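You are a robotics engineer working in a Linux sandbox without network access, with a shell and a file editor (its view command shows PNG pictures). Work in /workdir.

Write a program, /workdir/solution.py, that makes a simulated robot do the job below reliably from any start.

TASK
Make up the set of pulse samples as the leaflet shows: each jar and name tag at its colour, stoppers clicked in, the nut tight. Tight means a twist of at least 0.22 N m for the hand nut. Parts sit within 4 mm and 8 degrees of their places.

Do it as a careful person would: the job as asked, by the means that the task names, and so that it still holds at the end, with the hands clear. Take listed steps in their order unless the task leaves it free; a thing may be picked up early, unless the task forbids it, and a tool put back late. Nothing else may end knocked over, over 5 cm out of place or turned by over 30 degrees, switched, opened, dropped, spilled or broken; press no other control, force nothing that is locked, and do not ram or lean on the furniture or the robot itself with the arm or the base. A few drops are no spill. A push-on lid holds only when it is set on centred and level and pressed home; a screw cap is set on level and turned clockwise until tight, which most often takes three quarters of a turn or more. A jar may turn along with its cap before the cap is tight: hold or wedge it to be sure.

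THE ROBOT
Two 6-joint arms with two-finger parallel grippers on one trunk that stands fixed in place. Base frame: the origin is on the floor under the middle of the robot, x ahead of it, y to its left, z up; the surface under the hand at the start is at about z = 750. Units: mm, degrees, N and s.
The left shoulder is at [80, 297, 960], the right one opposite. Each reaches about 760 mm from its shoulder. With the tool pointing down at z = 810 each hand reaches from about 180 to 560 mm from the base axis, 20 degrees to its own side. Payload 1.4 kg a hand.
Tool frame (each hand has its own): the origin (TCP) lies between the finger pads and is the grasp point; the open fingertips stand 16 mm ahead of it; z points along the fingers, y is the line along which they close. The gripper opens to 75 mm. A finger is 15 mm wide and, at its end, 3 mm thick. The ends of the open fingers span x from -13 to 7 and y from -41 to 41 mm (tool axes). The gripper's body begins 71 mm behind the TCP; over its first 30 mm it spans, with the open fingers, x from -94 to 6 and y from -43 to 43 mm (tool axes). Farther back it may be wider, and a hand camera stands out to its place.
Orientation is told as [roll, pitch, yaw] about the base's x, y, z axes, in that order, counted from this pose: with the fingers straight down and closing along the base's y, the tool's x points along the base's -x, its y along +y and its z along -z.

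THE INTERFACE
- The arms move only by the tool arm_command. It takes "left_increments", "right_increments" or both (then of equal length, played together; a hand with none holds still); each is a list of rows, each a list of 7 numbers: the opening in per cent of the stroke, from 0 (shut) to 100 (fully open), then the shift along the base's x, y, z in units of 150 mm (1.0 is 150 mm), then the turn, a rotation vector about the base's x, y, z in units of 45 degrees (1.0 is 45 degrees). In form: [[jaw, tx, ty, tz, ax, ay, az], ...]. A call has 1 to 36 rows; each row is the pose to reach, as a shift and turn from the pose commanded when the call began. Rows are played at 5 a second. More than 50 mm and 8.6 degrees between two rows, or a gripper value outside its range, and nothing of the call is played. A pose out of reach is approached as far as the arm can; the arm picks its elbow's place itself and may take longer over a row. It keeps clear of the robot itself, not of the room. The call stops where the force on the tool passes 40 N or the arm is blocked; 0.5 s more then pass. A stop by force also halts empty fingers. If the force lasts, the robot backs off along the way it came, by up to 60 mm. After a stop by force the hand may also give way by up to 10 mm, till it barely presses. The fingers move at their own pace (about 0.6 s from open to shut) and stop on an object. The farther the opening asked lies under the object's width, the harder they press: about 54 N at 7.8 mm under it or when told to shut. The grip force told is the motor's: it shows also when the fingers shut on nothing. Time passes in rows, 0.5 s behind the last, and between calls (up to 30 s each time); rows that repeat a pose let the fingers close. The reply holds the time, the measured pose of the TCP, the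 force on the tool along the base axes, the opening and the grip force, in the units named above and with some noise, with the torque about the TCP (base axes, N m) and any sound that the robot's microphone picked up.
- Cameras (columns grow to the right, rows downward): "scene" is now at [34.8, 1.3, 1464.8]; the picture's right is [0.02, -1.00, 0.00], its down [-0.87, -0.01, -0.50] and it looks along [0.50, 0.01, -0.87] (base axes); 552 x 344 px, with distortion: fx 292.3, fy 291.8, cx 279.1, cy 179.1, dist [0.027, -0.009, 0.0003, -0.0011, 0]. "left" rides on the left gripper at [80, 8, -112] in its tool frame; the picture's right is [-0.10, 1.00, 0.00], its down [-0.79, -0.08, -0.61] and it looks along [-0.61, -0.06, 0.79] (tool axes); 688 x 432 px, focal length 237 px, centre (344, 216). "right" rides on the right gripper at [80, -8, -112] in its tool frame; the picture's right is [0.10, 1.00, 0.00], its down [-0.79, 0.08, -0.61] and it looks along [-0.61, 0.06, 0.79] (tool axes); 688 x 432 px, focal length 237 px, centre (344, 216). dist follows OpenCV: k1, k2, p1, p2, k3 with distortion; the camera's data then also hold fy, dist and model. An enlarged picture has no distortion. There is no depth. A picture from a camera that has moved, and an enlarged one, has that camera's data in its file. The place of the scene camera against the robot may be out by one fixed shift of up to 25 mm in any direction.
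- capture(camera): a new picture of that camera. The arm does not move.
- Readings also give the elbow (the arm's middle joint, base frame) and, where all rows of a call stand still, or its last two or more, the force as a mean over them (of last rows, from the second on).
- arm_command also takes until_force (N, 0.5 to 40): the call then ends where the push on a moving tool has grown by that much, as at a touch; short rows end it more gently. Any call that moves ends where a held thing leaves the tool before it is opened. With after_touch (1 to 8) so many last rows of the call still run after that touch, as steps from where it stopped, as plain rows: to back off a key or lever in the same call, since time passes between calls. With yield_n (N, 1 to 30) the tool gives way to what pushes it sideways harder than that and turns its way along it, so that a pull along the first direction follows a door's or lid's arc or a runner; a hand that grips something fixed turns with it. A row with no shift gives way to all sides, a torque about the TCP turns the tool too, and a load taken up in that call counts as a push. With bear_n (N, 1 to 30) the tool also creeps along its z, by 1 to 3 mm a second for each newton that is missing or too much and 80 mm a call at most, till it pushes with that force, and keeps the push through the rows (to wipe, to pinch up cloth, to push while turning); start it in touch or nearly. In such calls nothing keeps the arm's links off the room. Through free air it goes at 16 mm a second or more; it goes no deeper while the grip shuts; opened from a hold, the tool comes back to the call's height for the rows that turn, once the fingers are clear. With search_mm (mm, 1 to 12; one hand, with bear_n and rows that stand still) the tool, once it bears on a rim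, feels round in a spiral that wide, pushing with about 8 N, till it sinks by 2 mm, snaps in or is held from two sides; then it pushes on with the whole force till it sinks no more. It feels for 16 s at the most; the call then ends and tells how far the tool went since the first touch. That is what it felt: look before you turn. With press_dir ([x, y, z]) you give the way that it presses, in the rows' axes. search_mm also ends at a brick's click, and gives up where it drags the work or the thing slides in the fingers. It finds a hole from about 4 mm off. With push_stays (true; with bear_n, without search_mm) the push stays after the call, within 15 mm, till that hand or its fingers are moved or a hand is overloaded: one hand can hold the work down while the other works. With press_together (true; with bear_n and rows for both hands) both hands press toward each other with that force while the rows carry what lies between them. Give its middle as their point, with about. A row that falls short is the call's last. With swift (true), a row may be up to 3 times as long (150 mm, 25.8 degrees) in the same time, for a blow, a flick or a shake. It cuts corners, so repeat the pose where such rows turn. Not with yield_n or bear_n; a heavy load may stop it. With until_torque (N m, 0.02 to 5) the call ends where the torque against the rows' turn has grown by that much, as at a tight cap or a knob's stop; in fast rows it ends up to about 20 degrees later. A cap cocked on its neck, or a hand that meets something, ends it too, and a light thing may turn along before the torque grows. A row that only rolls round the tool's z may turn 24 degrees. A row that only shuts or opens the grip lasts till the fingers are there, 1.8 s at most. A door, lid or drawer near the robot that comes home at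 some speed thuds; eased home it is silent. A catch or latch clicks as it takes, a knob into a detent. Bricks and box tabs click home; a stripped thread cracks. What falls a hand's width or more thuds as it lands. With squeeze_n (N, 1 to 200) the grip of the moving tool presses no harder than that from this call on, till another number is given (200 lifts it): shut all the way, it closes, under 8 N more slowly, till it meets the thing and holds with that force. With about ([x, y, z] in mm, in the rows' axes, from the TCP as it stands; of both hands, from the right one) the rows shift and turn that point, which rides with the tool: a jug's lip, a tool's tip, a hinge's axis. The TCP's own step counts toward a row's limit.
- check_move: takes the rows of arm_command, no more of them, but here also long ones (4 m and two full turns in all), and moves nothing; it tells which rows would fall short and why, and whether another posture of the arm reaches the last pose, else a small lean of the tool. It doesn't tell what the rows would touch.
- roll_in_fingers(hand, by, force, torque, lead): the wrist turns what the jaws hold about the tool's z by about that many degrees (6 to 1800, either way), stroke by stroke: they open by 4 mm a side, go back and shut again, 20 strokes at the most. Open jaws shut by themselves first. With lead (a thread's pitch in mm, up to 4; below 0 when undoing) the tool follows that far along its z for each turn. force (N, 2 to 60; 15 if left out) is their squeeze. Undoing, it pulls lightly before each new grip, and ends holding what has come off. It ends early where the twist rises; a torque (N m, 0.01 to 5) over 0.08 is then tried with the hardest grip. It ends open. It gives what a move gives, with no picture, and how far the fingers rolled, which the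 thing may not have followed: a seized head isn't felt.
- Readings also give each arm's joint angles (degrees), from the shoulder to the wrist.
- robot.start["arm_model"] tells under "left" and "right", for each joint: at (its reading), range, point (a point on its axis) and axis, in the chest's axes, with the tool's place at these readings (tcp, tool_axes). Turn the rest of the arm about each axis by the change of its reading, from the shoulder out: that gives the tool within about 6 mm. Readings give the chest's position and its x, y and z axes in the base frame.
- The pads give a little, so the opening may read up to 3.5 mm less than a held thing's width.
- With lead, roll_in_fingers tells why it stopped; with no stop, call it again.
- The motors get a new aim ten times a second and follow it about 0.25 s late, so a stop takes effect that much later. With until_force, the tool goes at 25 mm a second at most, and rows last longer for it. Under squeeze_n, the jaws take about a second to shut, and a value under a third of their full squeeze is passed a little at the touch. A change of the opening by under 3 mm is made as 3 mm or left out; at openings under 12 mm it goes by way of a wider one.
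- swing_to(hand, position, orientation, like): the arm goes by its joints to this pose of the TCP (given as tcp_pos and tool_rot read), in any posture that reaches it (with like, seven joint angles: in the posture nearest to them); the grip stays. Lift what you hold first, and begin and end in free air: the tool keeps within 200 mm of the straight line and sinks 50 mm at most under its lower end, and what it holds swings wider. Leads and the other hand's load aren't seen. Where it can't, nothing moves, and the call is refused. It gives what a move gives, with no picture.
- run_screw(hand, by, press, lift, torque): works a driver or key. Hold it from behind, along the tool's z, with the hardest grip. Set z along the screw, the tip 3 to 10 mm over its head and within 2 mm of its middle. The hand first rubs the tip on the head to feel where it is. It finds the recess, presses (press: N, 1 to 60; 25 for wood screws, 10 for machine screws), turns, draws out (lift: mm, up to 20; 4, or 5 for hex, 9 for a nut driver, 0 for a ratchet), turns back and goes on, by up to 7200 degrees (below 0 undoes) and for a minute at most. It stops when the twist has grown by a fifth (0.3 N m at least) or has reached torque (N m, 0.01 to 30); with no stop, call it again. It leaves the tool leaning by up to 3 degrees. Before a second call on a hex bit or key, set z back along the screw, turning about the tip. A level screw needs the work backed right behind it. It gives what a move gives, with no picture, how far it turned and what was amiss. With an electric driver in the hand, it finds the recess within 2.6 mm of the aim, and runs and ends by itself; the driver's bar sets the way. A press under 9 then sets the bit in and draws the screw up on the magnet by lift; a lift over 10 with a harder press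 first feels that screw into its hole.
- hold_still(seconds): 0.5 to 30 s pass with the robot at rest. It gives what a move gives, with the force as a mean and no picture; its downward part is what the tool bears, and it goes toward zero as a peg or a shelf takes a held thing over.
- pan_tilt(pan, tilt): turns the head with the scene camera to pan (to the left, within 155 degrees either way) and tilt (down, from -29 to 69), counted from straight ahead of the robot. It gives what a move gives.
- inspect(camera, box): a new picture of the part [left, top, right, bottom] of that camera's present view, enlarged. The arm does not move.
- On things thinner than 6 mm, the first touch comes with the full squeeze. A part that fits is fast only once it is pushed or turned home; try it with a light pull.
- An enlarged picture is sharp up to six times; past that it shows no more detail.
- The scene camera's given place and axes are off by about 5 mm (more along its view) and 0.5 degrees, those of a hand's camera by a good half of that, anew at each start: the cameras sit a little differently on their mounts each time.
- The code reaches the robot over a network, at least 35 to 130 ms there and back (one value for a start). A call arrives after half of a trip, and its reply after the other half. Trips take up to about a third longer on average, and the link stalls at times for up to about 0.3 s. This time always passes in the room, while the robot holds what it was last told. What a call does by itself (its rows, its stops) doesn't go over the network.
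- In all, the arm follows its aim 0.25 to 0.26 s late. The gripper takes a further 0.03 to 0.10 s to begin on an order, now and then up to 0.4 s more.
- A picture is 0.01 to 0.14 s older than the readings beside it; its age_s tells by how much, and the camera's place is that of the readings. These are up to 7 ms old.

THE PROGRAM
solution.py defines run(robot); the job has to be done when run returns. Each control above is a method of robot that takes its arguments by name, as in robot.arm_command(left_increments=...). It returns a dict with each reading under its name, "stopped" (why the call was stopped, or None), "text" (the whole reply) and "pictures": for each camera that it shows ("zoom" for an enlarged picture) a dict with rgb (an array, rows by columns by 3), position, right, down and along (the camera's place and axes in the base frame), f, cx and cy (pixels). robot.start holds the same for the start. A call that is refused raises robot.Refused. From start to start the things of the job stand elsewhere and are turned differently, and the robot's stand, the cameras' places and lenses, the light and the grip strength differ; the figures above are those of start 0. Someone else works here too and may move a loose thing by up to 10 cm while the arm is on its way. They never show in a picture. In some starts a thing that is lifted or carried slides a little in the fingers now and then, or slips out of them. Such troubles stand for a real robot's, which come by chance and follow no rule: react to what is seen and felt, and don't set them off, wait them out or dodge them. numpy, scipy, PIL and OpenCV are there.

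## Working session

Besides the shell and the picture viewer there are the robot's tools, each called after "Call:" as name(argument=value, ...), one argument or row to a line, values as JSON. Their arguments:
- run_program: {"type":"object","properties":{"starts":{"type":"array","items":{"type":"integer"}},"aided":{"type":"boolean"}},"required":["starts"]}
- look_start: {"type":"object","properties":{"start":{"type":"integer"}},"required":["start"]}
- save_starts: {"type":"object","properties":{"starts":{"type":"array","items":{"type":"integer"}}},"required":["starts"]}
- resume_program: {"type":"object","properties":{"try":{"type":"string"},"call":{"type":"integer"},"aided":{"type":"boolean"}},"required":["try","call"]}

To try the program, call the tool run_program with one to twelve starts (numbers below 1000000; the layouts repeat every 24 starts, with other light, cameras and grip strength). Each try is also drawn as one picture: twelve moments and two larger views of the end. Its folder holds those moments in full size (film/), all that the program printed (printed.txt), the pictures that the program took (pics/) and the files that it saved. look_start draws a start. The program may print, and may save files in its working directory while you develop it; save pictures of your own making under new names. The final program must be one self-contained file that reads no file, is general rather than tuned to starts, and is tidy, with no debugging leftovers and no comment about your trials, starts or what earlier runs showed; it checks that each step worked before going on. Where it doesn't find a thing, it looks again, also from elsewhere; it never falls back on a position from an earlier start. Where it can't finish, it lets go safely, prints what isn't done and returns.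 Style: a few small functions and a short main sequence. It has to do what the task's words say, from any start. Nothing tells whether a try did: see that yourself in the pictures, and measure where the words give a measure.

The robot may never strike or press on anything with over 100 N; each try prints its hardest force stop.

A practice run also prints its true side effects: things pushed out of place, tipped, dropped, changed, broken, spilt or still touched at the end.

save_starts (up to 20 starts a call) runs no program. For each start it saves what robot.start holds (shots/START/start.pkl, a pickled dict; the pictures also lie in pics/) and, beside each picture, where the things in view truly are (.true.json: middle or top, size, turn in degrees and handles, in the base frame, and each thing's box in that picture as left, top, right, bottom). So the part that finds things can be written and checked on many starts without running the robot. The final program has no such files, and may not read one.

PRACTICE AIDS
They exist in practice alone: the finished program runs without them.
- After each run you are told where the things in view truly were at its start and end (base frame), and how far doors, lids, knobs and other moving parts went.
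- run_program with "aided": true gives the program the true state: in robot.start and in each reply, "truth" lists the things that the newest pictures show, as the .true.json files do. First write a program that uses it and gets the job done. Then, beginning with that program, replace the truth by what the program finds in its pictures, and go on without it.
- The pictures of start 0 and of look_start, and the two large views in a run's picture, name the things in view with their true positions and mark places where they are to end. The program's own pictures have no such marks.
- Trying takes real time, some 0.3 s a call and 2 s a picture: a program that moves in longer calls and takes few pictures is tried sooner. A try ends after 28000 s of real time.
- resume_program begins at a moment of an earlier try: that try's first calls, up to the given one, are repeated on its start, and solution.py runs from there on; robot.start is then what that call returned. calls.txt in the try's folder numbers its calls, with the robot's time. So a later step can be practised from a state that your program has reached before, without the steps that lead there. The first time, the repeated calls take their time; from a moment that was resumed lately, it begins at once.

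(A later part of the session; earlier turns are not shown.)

```bash
cd /workdir; for n in 0 24 48 72; do echo == $n; grep RES runs/020_start$n/log.txt | cut -c5-260; done; head -24 runs/020_start72/log.txt
```

```text
== 0
red jar left tilt 15 [288.23 297.53 750.02] -> [454.84 144.29 757.5 ]
rock (0, 0) touch [-2.59  0.56 -2.64] end [-2.59  0.56 -2.64] IN 
rock (3, 0) touch [ 1.75  0.07 -0.46] end [ 1.23  0.83 -3.63] IN 
raster5 (3, 0) touch [ 0.11  0.74 -3.46] end [ 0.11  0.74 -3.46] IN 
raster8 (3, 0) touch [-0.22 -0.16 -2.02] end [ 2.63  0.55 -5.02] IN 
builtin (3, 0) touch [-0.34  1.18 -4.32] end [-0.34  1.18 -4.32] IN 
rock (-3, 0) touch [-4.86  0.21 -1.32] end [-3.48  0.57 -2.68] IN 
raster5 (-3, 0) touch [-5.67 -0.06 -0.96] end [-1.45  0.19 -4.45] IN 
raster8 (-3, 0) touch [-7.08 -0.37 -1.3 ] end [-0.06  0.69 -4.75] IN 
builtin (-3, 0) touch [-3.82  0.73 -2.02] end [ -0.65  -2.58 -12.68] IN None{'left_mean force': [-1.72, 0.67, 6.97], 'right_mean force': [-0.11, -0.33, -0.11], 'the left tool went since the first touch': [-0.4, -1.1, 0.3]}[4.7, 0.7, 7.0]
rock (0, 3) touch [-0.18  2.57 -0.03] end [-0.82  0.91 -3.42] IN 
raster5 (0, 3) touch [-0.77  3.8  -0.04] end [4.39 6.43 0.  ] -- 
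raster8 (0, 3) touch [-3.23  2.91 -0.15] end [-1.5   3.28 -0.03] -- 
builtin (0, 3) touch [-0.2   4.07  0.37] end [ 3.12  1.44 -0.03] -- None{'left_mean force': [-2.98, 0.7, 7.02], 'right_mean force': [0.04, -0.26, 0.08], 'the left tool went since the first touch': [1.4, -2.1, -0.6]}[3.4, 0.7, 8.6]
rock (-2.2, -2.2) touch [-2.09 -0.76 -5.05] end [-2.09 -0.76 -5.05] IN 
raster5 (-2.2, -2.2) touch [-5.85 -1.12  0.15] end [-4.81 -0.55  0.02] -- 
raster8 (-2.2, -2.2) touch [-5.53 -2.7   0.74] end [ 1.5   0.5  -4.26] IN 
builtin (-2.2, -2.2) touch [-2.01 -1.27 -1.19] end [ -0.14  -3.5  -11.08] IN None{'left_mean force': [-2.04, 0.93, 6.95], 'right_mean force': [-0.03, -0.1, -0.04], 'the left tool went since the first touch': [-0.1, -1.4, 0.1]}[5.3, 1.0, 7.1]
== 24
orange jar left tilt 30 [397.28 422.37 750.01] -> [ 462.83 -141.36  757.5 ]
rock (0, 0) touch [-1.49  0.62 -1.52] end [-2.78  0.91 -6.64] IN 
rock (3, 0) touch [ 4.95 -0.37  0.57] end [ 8.73  1.64 -0.09] -- 
raster5 (3, 0) touch [-1.21  1.02 -0.69] end [ 0.21  1.06 -5.96] IN 
raster8 (3, 0) touch [-0.07 -0.3  -0.31] end [ 1.32  2.35 -1.56] -- 
builtin (3, 0) touch [ 7.47 -0.03 -0.15] end [14.42  2.52 -2.25] -- None{'left_mean force': [-0.76, 0.9, 6.23], 'right_mean force': [-0.13, -0.47, 0.01], 'the left tool went since the first touch': [1.3, -0.1, -0.3]}[-9.8, 10.7, 7.9]
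rock (-3, 0) touch [-2.13 -0.71  0.61] end [-2.71  0.63 -1.98] -- 
raster5 (-3, 0) touch [-5.49 -0.08 -0.24] end [ 3.7  -1.84  0.26] -- 
raster8 (-3, 0) touch [-6.4   0.4  -0.02] end [ 2.    0.87 -1.38] -- 
builtin (-3, 0) touch [-3.69 -0.54  2.3 ] end [  1.12  -2.14 -12.03] IN None{'left_mean force': [-1.03, 1.72, 6.48], 'right_mean force': [-0.09, -0.25, -0.03], 'the left tool went since the first touch': [0.5, -1.0, 0.0]}[6.2, -3.2, 8.0]
rock (0, 3) touch [0.79 2.53 2.47] end [5.85 4.92 1.01] -- 
raster5 (0, 3) touch [-3.41  3.05  1.4 ] end [5.88 2.71 0.31] -- 
raster8 (0, 3) touch [-3.43  3.75 -0.18] end [ 1.84  1.81 -4.04] IN 
builtin (0, 3) touch [0.49 3.4  1.7 ] end [ -0.14   2.36 -11.05] IN stopped in row 4 (left hand): it sank and bears again, or is held from two sides; the commanded pose is now the measured one{'left_mean force': [0.25, -0.67, 3.79], 'right_mean force': [-0
rock (-2.2, -2.2) touch [-3.85 -2.18  0.21] end [-2.09 -0.73 -1.15] -- 
raster5 (-2.2, -2.2) touch [-6.44 -1.94 -0.09] end [ 1.59  0.54 -3.1 ] IN 
raster8 (-2.2, -2.2) touch [-3.97 -1.21  3.32] end [ 6.3  -2.58 -0.08] -- 
builtin (-2.2, -2.2) touch [-2.39 -1.73  0.68] end [ -4.54   0.74 -11.48] IN None{'left_mean force': [0.95, -0.22, 6.13], 'right_mean force': [0.06, 0.0, -0.07], 'the left tool went since the first touch': [-3.9, 7.2, -11.1]}[-1.2, 1.2, 4.4]
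== 48
orange jar left tilt 30 [403.28 412.14 750.01] -> [ 471.33 -151.48  757.5 ]
jar [-2.62 -0.78 -9.89]
stopper of the orange jar right tilt 15 [ 416.93 -269.99  749.97] -> [ 471.33 -151.48  810.5 ]
rock (0, 0) touch [-1.45  0.16 -2.56] end [-1.45  0.16 -2.56] IN 
rock (3, 0) touch [ 2.69 -0.36 -0.28] end [ 0.74 -0.05 -5.51] IN 
raster5 (3, 0) touch [ 1.77  0.06 -2.83] end [ 1.77  0.06 -2.83] IN 
raster8 (3, 0) touch [-1.61 -0.83 -1.28] end [ 5.79 -1.23 -5.13] IN 
builtin (3, 0) touch [ 4.8   0.76 -0.18] end [ 0.55 -1.71 -7.45] IN stopped in row 4 (right hand): it sank and bears again, or is held from two sides; the commanded pose is now the measured one{'left_mean force': [0.08, 1.58, 0.2], 'right_mean force': [0.4
rock (-3, 0) touch [-4.17 -0.03 -0.36] end [-4.3  -0.57 -6.14] IN 
raster5 (-3, 0) touch [-6.55 -0.4  -0.11] end [-5.09  0.72 -0.35] -- 
raster8 (-3, 0) touch [-6.34  0.98 -0.51] end [ 3.37  2.37 -4.3 ] IN 
builtin (-3, 0) touch [-3.44  0.6  -1.39] end [-0.2  -1.86 -8.65] IN None{'left_mean force': [0.0, 0.03, 0.0], 'right_mean force': [-0.02, 0.47, 7.25], 'the right tool went since the first touch': [-1.0, -1.9, -0.3]}[5.5, 2.8, 7.7]
rock (0, 3) touch [-0.03  3.22 -0.33] end [-0.49  2.15 -6.35] IN 
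raster5 (0, 3) touch [-4.15  2.97 -5.51] end [-4.15  2.97 -5.51] IN 
raster8 (0, 3) touch [-3.57  3.04 -0.69] end [ 3.29  1.61 -5.38] IN 
builtin (0, 3) touch [-1.69  2.56 -6.7 ] end [-1.69  2.56 -6.7 ] IN 
rock (-2.2, -2.2) touch [-3.34 -1.6  -0.82] end [-1.19 -0.93 -4.25] IN 
raster5 (-2.2, -2.2) touch [-6.11 -1.7  -0.59] end [ 2.99 -1.86 -0.86] -- 
raster8 (-2.2, -2.2) touch [-6.51 -1.91 -0.91] end [ 3.   -2.09 -4.38] IN 
builtin (-2.2, -2.2) touch [-2.4  -1.34 -0.76] end [ 1.33 -0.76 -8.06] IN stopped in row 4 (right hand): it sank and bears again, or is held from two sides; the commanded pose is now the measured one{'left_mean force': [-0.17, -0.05, 0.06], 'right_mean for
== 72
green name tag left tilt 20 [543.7  141.26 754.02] -> [412.93  82.43 757.5 ]
rock (0, 0) touch [-0.63  0.27  0.11] end [-2.12  1.2  -5.01] IN 
rock (3, 0) touch [4.04 0.99 0.57] end [8.7  3.38 0.54] -- 
raster5 (3, 0) touch [-1.75  0.77 -2.7 ] end [-1.75  0.77 -2.7 ] IN 
raster8 (3, 0) touch [1.53 0.76 0.5 ] end [13.64  4.12  0.73] -- 
builtin (3, 0) touch [2.43 0.26 0.72] end [ 5.79 -5.44  0.44] -- None{'left_mean force': [-1.83, 1.05, 7.64], 'right_mean force': [-0.21, -0.74, -0.08], 'the left tool went since the first touch': [0.0, -4.1, -0.4]}[4.1, -0.9, 7.8]
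rock (-3, 0) touch [-3.16 -1.21  0.67] end [-1.73 -0.81 -5.02] IN 
raster5 (-3, 0) touch [-6.36 -0.31  0.79] end [-1.85  1.93  0.58] -- 
raster8 (-3, 0) touch [-6.68 -0.93  0.84] end [-2.56  2.78  0.62] -- 
builtin (-3, 0) touch [-3.85 -0.05  1.  ] end [-1.06 -4.51 -7.04] IN None{'left_mean force': [-2.08, 0.78, 7.61], 'right_mean force': [-0.09, -0.28, -0.06], 'the left tool went since the first touch': [1.2, -3.4, -8.5]}[1.8, 1.0, 2.2]
rock (0, 3) touch [-1.04  2.7   0.3 ] end [-1.67 -0.69 -5.55] IN 
raster5 (0, 3) touch [-3.91  3.57 -0.36] end [-2.86  3.13 -0.58] -- 
raster8 (0, 3) touch [-4.6  2.4 -0.5] end [-3.09  3.6  -0.59] -- 
builtin (0, 3) touch [-1.32  3.45 -0.08] end [ 1.59 -1.12 -0.16] -- None{'left_mean force': [-1.74, 0.69, 7.63], 'right_mean force': [-0.06, -0.06, -0.15], 'the left tool went since the first touch': [0.2, -2.3, -0.2]}[4.5, -0.2, 8.7]
rock (-2.2, -2.2) touch [-3.1  -2.52  0.81] end [ 1.96 -3.25  0.96] -- 
raster5 (-2.2, -2.2) touch [-4.36 -0.32  1.07] end [-0.17 -0.12 -6.75] IN 
raster8 (-2.2, -2.2) touch [-5.59 -2.16  0.91] end [ 0.13 -0.27 -5.2 ] IN 
builtin (-2.2, -2.2) touch [-3.04 -1.59  1.  ] end [ -0.84   1.47 -10.13] IN stopped in row 4 (left hand): it sank and bears again, or is held from two sides; the commanded pose is now the measured one{'left_mean force': [-1.31, 0.32, 6.96], 'right_mean fo
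RES green name tag left tilt 20 [543.7  141.26 754.02] -> [412.93  82.43 757.5 ]
   [35] see green name tag: 1.00 d[-0.93  0.63  1.12] r[-0.01  0.01 -0.32]
      trim 0 [1.68 0.35] -2.8 0.19
   [37] see green name tag: 0.99 d[-0.51 -0.35 -0.47] r[ 0.01 -0.05 -0.08]
   at grip [-0.7  -0.71  3.31]
   [41] held green name tag: 0.98 d[1.42 0.09 0.48] r[ 0.05 -0.12 -0.32]
   tray [-0.53 -0.2  -0.26  0.01  0.09 -0.06] 341
      trim 0 [ 0.89 -1.2 ] -5.6 -0.03
      trim 1 [ 0.53 -1.07] -5.1 -0.16
      trim 2 [-0.17 -0.35] -5.4 -0.06
RES rock (0, 0) touch [-0.63  0.27  0.11] end [-2.12  1.2  -5.01] IN 
      trim 0 [ 0.38 -0.31] -7.3 -0.01
RES rock (3, 0) touch [4.04 0.99 0.57] end [8.7  3.38 0.54] -- 
      trim 0 [0.92 0.24] -5.5 -0.06
      trim 1 [ 0.46 -0.42] -5.0 -0.08
RES raster5 (3, 0) touch [-1.75  0.77 -2.7 ] end [-1.75  0.77 -2.7 ] IN 
      trim 0 [-0.15  0.37] -6.1 0.01
RES raster8 (3, 0) touch [1.53 0.76 0.5 ] end [13.64  4.12  0.73] -- 
      trim 0 [-0.78 -0.34] -5.0 -0.06
      trim 1 [ 1.13 -1.48] -4.2 -0.05
      trim 2 [-0.65  0.27] -4.8 0.01
      trim 3 [-0.74  0.87] -4.9 -0.16
RES builtin (3, 0) touch [2.43 0.26 0.72] end [ 5.79 -5.44  0.44] -- None{'left_mean force': [-1.83, 1.05, 7.64], 'right_mean force': [-0.21, -0.74, -0.08], 'the left tool went since the first touch': [0.0, -4.1, -0.4]}[4.1, -0.9, 7.8]
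   [70] held green name tag: 0.98 d[ 0.4  -0.05 -0.46] r[ 0.03 -0.02  0.13]
```

```bash
cd /workdir && cat src/a_base.py && cat src/c_arm.py
```

```text
"""Makes up the pulse sample set: jars, stoppers, name tags, keeper bar and hand nut.

Lengths are in mm and poses are 4x4 matrices. The pose of a part is that of the middle of its foot.
Each arm is calibrated by looking at the tray, and every grasp and fit is steered by its hand camera.
"""
import cv2
import numpy as np
from scipy.optimize import least_squares

TABLE = 750.0
TRAY_TOP = 769.5
COLOURS = ("black", "red", "green", "yellow", "white", "orange")
POCKET_Y = dict(zip(COLOURS, (182.0, 116.0, 50.0, -50.0, -116.0, -182.0)))
SLOT_X, SLOT_FLOOR, POCKET_FLOOR = -46.0, -12.0, -12.0
RGB = dict(black=(52, 53, 55), red=(150, 50, 46), green=(62, 128, 62), yellow=(185, 152, 32),
           white=(195, 195, 190), orange=(190, 95, 35), wood=(165, 130, 72), flank=(100, 80, 38),
           mat=(85, 103, 91), slot=(55, 38, 15), brown=(92, 66, 56), finger=(35, 35, 35))
PAD = 10.0  # the spot of the pads that is laid on a part lies this far ahead of the TCP
RELAY_COST = 10.0
DOWN = np.diag([-1.0, 1.0, -1.0, 1.0])
DEG = np.pi / 180


def DEBUG(*a):
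    print(*a)


class Trouble(Exception):
    """A step that did not work."""


# ---------------------------------------------------------------- geometry

def pose(shift=(0, 0, 0), turn=(0, 0, 0)):
    """The pose with this shift and rotation vector."""
    result = np.eye(4)
    result[:3, :3] = cv2.Rodrigues(np.array(turn, float))[0]
    result[:3, 3] = shift
    return result


def at(x=0.0, y=0.0, z=0.0, yaw=0.0):
    return pose((x, y, z), (0, 0, yaw))


def rotvec(matrix):
    r = matrix[:3, :3]
    axis = np.array([r[2, 1] - r[1, 2], r[0, 2] - r[2, 0], r[1, 0] - r[0, 1]]) / 2
    sine = np.linalg.norm(axis)
    return axis * np.arctan2(sine, (np.trace(r) - 1) / 2) / max(sine, 1e-12)


def yaw_of(matrix):
    return np.arctan2(matrix[1, 0], matrix[0, 0])


def inverse(matrix):
    return np.linalg.inv(matrix)


def apply(matrix, points):
    return np.asarray(points, float) @ matrix[:3, :3].T + matrix[:3, 3]


def gap(start, goal):
    """The shift and rotation vector that lead from one pose to another, in the outer frame."""
    return np.r_[goal[:3, 3] - start[:3, 3], rotvec(goal[:3, :3] @ start[:3, :3].T)]


def moved(start, step):
    result = pose(start[:3, 3] + step[:3], step[3:])
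    result[:3, :3] = result[:3, :3] @ start[:3, :3]
    return result


def raised(matrix, height):
    return at(z=height) @ matrix


def frame(axes, origin):
    """The pose whose axes come nearest to these three rounded ones."""
    u, _, v = np.linalg.svd(np.transpose(axes))
    result = pose(origin)
    result[:3, :3] = u @ v
    return result


def from_angles(position, angles):
    roll, pitch, yaw = np.radians(angles)
    return at(*position, yaw) @ pose(turn=(0, pitch, 0)) @ pose(turn=(roll, 0, 0)) @ DOWN


def to_angles(matrix):
    r = matrix @ DOWN
    return np.degrees([np.arctan2(r[2, 1], r[2, 2]), -np.arcsin(r[2, 0]), yaw_of(r)])


def pointing(position, heading, tilt):
    """A tool pose whose fingers point down, tilted forward along the heading."""
    return at(*position, heading) @ pose(turn=(0, -tilt, 0)) @ DOWN


# ---------------------------------------------------------------- an arm

class Arm:
    """One arm: its chain of joints, the errors of that chain, and moves that allow for the joints' friction."""

    JOINTS = [0, 1, 3, 4, 5, 6]
    # How far off each may be: base shift and turn, joint zeros, tool shift and turn, and the joints' play.
    DOUBT = np.r_[25, 25, 10, np.radians([0.6, 1.2, 0.1, 3, 1, 1, 3, 3, 3]), 1, 1, 1,
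                  np.radians([0.3, 0.3, 0.3] + [0.04] * 6)]
    PLAY = np.radians([0.14, 0.04, 0.03, 0.06, 0.07, 0.09])
    SAG = np.radians([0, 0.37, 0, 0.72, 0, 0])  # how far each link droops when it is held out level
    STIFFNESS = np.array([80, 80, 80, 10, 10, 10]) * 1e3  # N mm / rad
    WRIST = np.array([0, 0, 0, 1, 1, 1])

    def __init__(self, robot, name):
        self.robot, self.name, self.side = robot, name, 1 if name == "left" else -1
        model = robot.start["arm_model"][name]
        chest = frame(robot.start["chest axes"], robot.start["chest position"])
        self.zero = np.radians(model["at"])[self.JOINTS]
        self.limits = np.radians(model["range"])[self.JOINTS]
        self.points = apply(chest, model["point"])[self.JOINTS]
        axes = np.array(model["axis"])[self.JOINTS] @ chest[:3, :3].T
        self.axes = axes / np.linalg.norm(axes, axis=1)[:, None]
        self.home = chest @ frame(model["tool_axes"], model["tcp"])
        self.read_mount = inverse(self.home) @ camera_pose(robot.start["pictures"][name])
        self.mount = self.read_mount
        self.errors, self.sightings = np.zeros(len(self.DOUBT)), []
        self.friction = np.radians([[0.45, 1.2, 1.0, 0.75, 0.65, 0.65], [0.45, 1.5, 1.2, 0.7, 0.65, 0.65]])
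        self.way, self.jaw, self.load, self.parked, self.balance = np.zeros(6), 100.0, 0.0, False, 0.0
        self.note(robot.start)
        self.aim = self.joints

    def chain(self, joints):
        """The pose that the robot reads at these joint angles, and its Jacobian."""
        link, axes, points = np.eye(4), [], []
        for axis, point, angle in zip(self.axes, self.points, joints - self.zero):
            axes.append(link[:3, :3] @ axis)
            points.append(apply(link, point))
            step = pose(turn=axis * angle)
            step[:3, 3] = point - step[:3, :3] @ point
            link = link @ step
        link = link @ self.home
        return link, np.r_[np.cross(axes, link[:3, 3] - np.array(points)).T, np.transpose(axes)]

    def unchain(self, goal, joints):
        """The joint angles that read as this pose, and how far they fall short (mm)."""
        weight = np.array([1, 1, 1, 200, 200, 200.0])
        for _ in range(25):
            now, jacobian = self.chain(joints)
            error, jacobian = gap(now, goal) * weight, jacobian * weight[:, None]
            if np.abs(error).max() < 0.005:
                break
            step = np.linalg.solve(jacobian.T @ jacobian + 4 * np.eye(6), jacobian.T @ error)
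            joints = np.clip(joints + step / max(1, np.abs(step).max() / 0.5), *self.limits.T)
        return joints, np.abs(error).max()

    def corrections(self, errors, way):
        shoulder = pose(self.points[0])
        return (shoulder @ pose(errors[:3], errors[3:6]) @ inverse(shoulder),
                errors[6:12] - (self.PLAY + errors[18:]) * way, pose(errors[12:15], errors[15:18]))

    def sag(self, joints):
        return self.SAG * np.sin(np.cumsum(joints) - joints[0])

    def tool(self, joints=None, way=None, errors=None):
        """Where the tool truly is, as far as the calibration knows."""
        joints = self.joints if joints is None else joints
        base, zeros, flange = self.corrections(self.errors if errors is None else errors,
                                               self.way if way is None else way)
        return base @ self.chain(joints + zeros + self.sag(joints))[0] @ flange

    def solve(self, goal, joints=None):
        """The joint readings that bring the tool truly to a pose, and how far they fall short (mm)."""
        base, zeros, flange = self.corrections(self.errors, self.way)
        if joints is None:
            heading = self.heading(goal[:3, 3])
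            joints = np.r_[-self.side * heading, np.radians([45, 65, 55, 90, 0])]
        joints, short = self.unchain(inverse(base) @ goal @ inverse(flange), joints + zeros + self.sag(joints))
        return joints - zeros - self.sag(joints - zeros), short

    def nearest(self, goal):
        """This pose, drawn toward the shoulder as far as it takes to bring it well within reach."""
        for _ in range(12):
            joints, short = self.solve(goal)
            if short < 0.1 and joints[2] > 22 * DEG:
                break
            heading = self.heading(goal[:3, 3])
            goal = at(-8 * np.cos(heading), -8 * np.sin(heading)) @ goal
        return goal

    def heading(self, point):
        return np.arctan2(point[1] - self.points[0, 1], point[0] - self.points[0, 0])

    def note(self, reply):
        """Takes in the readings of a reply."""
        joints = np.radians(reply[self.name + "_joint angles"])[self.JOINTS]
        read, jacobian = self.chain(joints)
        self.joints = joints + np.linalg.pinv(jacobian[:3]) @ (reply[self.name + "_tcp_pos"] - read[:3, 3])
        self.width = reply[self.name + "_width"]

    def play(self, commands, jaws=None, **options):
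        """Plays commanded joint angles, one row each, and returns the last reply."""
        rows, last = [], self.aim
        for joints, jaw in zip(commands, jaws or [self.jaw] * len(commands)):
            step = gap(self.chain(last)[0], self.chain(joints)[0])
            count = int(max(np.linalg.norm(step[:3]) / 44, np.linalg.norm(step[3:]) / (8.2 * DEG))) + 1
            rows += [(last + (joints - last) * (k + 1) / count, jaw) for k in range(count)]
            last = joints
        self.parked = False
        for first in range(0, len(rows), 36):
            start, units = self.chain(self.aim)[0], np.repeat([150, 45 * DEG], 3)
            steps = [[float(jaw), *(gap(start, self.chain(joints)[0]) / units).tolist()]
                     for joints, jaw in rows[first:first + 36]]
            reply = self.robot.arm_command(**{self.name + "_increments": steps}, **options)
            self.note(reply)
            self.aim, self.jaw = rows[first:first + 36][-1]
            if reply["stopped"] or "out of reach" in reply["text"]:
                self.aim = self.joints
                if "until_torque" not in options:
                    raise Trouble(f"a move of the {self.name} arm fell short: {reply['stopped'] or 'out of reach'}")
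                break
        return reply

    def bearing(self, joints, push=0.0):
        """The command at which the arm rests at these joint angles, carries its load and pushes down (N)."""
        return (joints + (self.friction[0] - self.friction[1]) / 2 * (1 - self.WRIST)
                + self.chain(joints)[1][2] * (self.load - push) / self.STIFFNESS)

    def follow(self, path, hold=4, free=True, **options):
        """Leads the joints along a path, each commanded ahead by what its friction will take."""
        commands, last, push = [], self.joints, np.zeros(6)
        for joints in path:
            push = np.clip(push + (joints - last) / (0.08 * DEG), -1, 1)
            self.way = np.clip(self.way + (joints - last) / self.PLAY, -1, 1)
            commands.append(self.bearing(joints) + push * self.friction.mean(0))
            last = joints
        before = self.joints
        reply = self.play(commands + commands[-1:] * hold, **options)
        if free and hold >= 3 and not reply["stopped"]:
            short = np.clip((last - self.joints) * push, -0.6 * DEG, 0.6 * DEG) * (np.abs(last - before) > 0.4 * DEG)
            self.friction = np.maximum(self.friction + 0.2 * short * [push == 1, push == -1], 0.1 * DEG)
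        return reply

    def route(self, goals, pace):
        """Joint angles along straight lines through the goals, easing in and out of each."""
        path, start, joints = [], self.tool(), self.joints
        for goal in goals:
            step = gap(start, goal)
            turn = np.abs(self.solve(goal, joints)[0] - joints).max()
            count = int(max(np.linalg.norm(step[:3]), 5 * max(turn, np.linalg.norm(step[3:])) / DEG) / pace) + 1
            for share in np.arange(1, count + 1) / count:
                eased = 0.5 * share + 0.25 * (1 - np.cos(np.pi * share))
                joints, short = self.solve(moved(start, step * eased), joints)
                path.append(joints)
            path += [joints] * (2 if goal is not goals[-1] else 0)
            if short > 8:
                raise Trouble(f"the {self.name} arm cannot reach {goal[:3, 3].round()}")
            start = goal
        return path

    def move(self, *goals, pace=25.0, **options):
        """Takes the tool through these poses, by about pace mm a row."""
        return self.follow(self.route(goals, pace), **options)

    def rock(self, command, joints, strength=2.0, rows=18):
        """Rocks some joints round a command, less and less, which frees them of their friction."""
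        wave = np.sign(np.sin((np.arange(rows)[:, None] + [0.5, 2.5, 0.5, 0.5, 1.5, 0.5]) * np.pi / 2))
        size = np.linspace(strength, 0.5, rows)[:, None] * self.friction.mean(0) * joints
        self.way = self.way * (1 - joints)
        return self.play([*(command + wave * size), command])

    def dip(self, joints):
        """The turn of the shoulder that lowers the tool by a millimetre, and the shift that this gives."""
        shift = self.chain(joints)[1][:3, 1]
        return np.eye(6)[1] / -shift[2], shift / -shift[2]

    def trim(self, goal, held, within, height=np.inf, angle=3.0):
        """Turns the wrist till the shoulder alone would take a thing in the hand exactly to a pose.

        Where the thing is more than height over or under that pose, the shoulder is turned as well.
        """
        command = self.bearing(self.joints)
        for k in range(4):
            here, (turn, slope) = self.tool() @ held, self.dip(self.joints)
            error = gap(here, goal)
            sideways, lifted, turned = (error[:3] + slope * error[2])[:2], abs(error[2]) > height, abs(error[5]) / DEG
            DEBUG(f'      trim {k} {sideways} {error[2]:.1f} {error[5]/DEG:.2f}')
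            if np.linalg.norm(sideways) < within and not lifted and turned < angle:
                break
            wrist = self.chain(self.joints)[1][:, 3:]
            shifts = wrist[:3] + np.cross(wrist[3:].T, here[:3, 3] - self.tool()[:3, 3]).T
            step = np.linalg.solve(np.r_[(shifts + np.outer(slope, shifts[2]))[:2], wrist[5:]], np.r_[sideways, error[5]])
            command = command + (np.r_[0, 0, 0, step] + turn * (shifts[2] @ step - error[2]) * lifted) * (0.8 if k else 1)
            self.rock(command, self.WRIST + np.eye(6)[1] * lifted)

    def press(self, force):
        """Pushes straight down with a force (N) on what the hand bears on, and eases off again."""
        return self.play([self.bearing(self.joints, force * share) for share in (0.25, 0.5, 0.75, 1, 1, 1, 1, 0.5, 0.1)])

    def open_to(self, width, **options):
        """Sets the fingers to an opening (mm) while the arm stays where it is."""
        return self.play([self.bearing(self.joints)] * 4, [np.clip(width / 0.75, 0, 100)] * 4, **options)

    def swing(self, goal):
        """A quick move through free air, after which the commanded pose is known again."""
        joints = self.solve(goal)[0]
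        command = self.chain(joints)[0]
        self.note(self.robot.swing_to(hand=self.name, position=command[:3, 3].tolist(),
                                      orientation=to_angles(command).tolist()))
        self.aim, self.parked = joints, False

    def park(self):
        """Takes the hand up and out to its side, clear of the work and of the scene camera's view."""
        if not self.parked:
            here = self.tool()
            if here[2, 3] < 910:
                self.move(self.nearest(raised(here, 920 - here[2, 3])), hold=0)
            self.swing(pointing((60, 500 * self.side, 990), 85 * DEG * self.side, 0))
            self.parked = True

    def look(self, point=None, zoom=1.0):
        """A picture from the hand camera, enlarged around a point if one is given."""
        if point is None:
            picture = self.robot.capture(camera=self.name)["pictures"][self.name]
            self.balance = balance_of(picture)
        else:
            picture = enlarge(self.robot, self.name, apply(inverse(self.tool() @ self.mount), point), zoom)
        self.joints = self.unchain(camera_pose(picture) @ inverse(self.read_mount), self.joints)[0]
        return View(picture, self.tool() @ self.mount, self.balance, self.tool(), self.width)

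    def find_fingers(self):
        """Learns where the camera sits from its picture of the open fingers; True if they were clear."""
        view = self.look(apply(self.tool(), (0, 0, -10)), 2.6)
        bare = View(view.lens, self.read_mount)
        guess = np.eye(4)
        for reaches in ((26, 18, 12), (8, 5, 3, 3)):
            guess, share, _ = fit(bare, finger_outline(), guess, (6, 6, 6, 0.2, 0.2, 0.2), reaches)
        if share > 0.6:
            self.mount = inverse(guess) @ self.read_mount
        return share > 0.6

    def learn(self, camera):
        """Fits the arm's errors anew, with one more true pose of its camera."""
        self.sightings.append((self.joints, self.way, camera))

        def misfit(errors):
            gaps = [gap(self.tool(joints, way, errors) @ self.mount, seen) for joints, way, seen in self.sightings]
            return np.r_[(gaps / np.repeat([0.7, 0.17 * DEG], 3)).ravel(), errors / self.DOUBT]

        self.errors = least_squares(misfit, self.errors, x_scale=self.DOUBT, max_nfev=8).x


def calibrate(arm, tray):
    """Looks at the tray from a range of postures and learns the arm's errors from it."""
    # The tool's place before the tray's middle (x, y to the arm's side, z), its heading, tilt and lean.
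    stands = ((-110, 140, 170, 0, 0, 0), (-60, 200, 135, -35, 5, 12), (-110, 30, 130, 0, 20, -15),
              (-20, 40, 150, -35, 25, 0), (-150, 190, 120, 10, -8, -12), (-10, 170, 125, -50, 12, -10),
              (-70, -20, 125, 20, 22, 12), (-70, 120, 115, 25, 10, 0))
    fingers = False
    for x, y, z, heading, tilt, lean in stands:
        place = apply(tray, (x, y * arm.side, z))
        goal = pointing(place, heading * DEG * arm.side, tilt * DEG) @ pose(turn=(lean * DEG * arm.side, 0, 0))
        if arm.solve(goal)[1] > 0.1:
            continue
        if not fingers:
            arm.swing(goal)
            arm.open_to(75)
            fingers = arm.find_fingers()
            arm.jaw = 0
        arm.move(goal, hold=5)
        view = arm.look()
        guess = swivel(view, TRAY, tray, 9 if not arm.sightings else 3)
        seen, share, count = fit(view, TRAY, guess, (30, 30, 30, 6, 6, 6), (8, 6, 4, 3, 2, 2))
        if share > 0.55 and count > 200:
            arm.learn(tray @ inverse(seen) @ view.camera)
    arm.park()
    if not fingers or len(arm.sightings) < 4:
        raise Trouble(f"the {arm.name} hand camera cannot make out its fingers and the tray")
```

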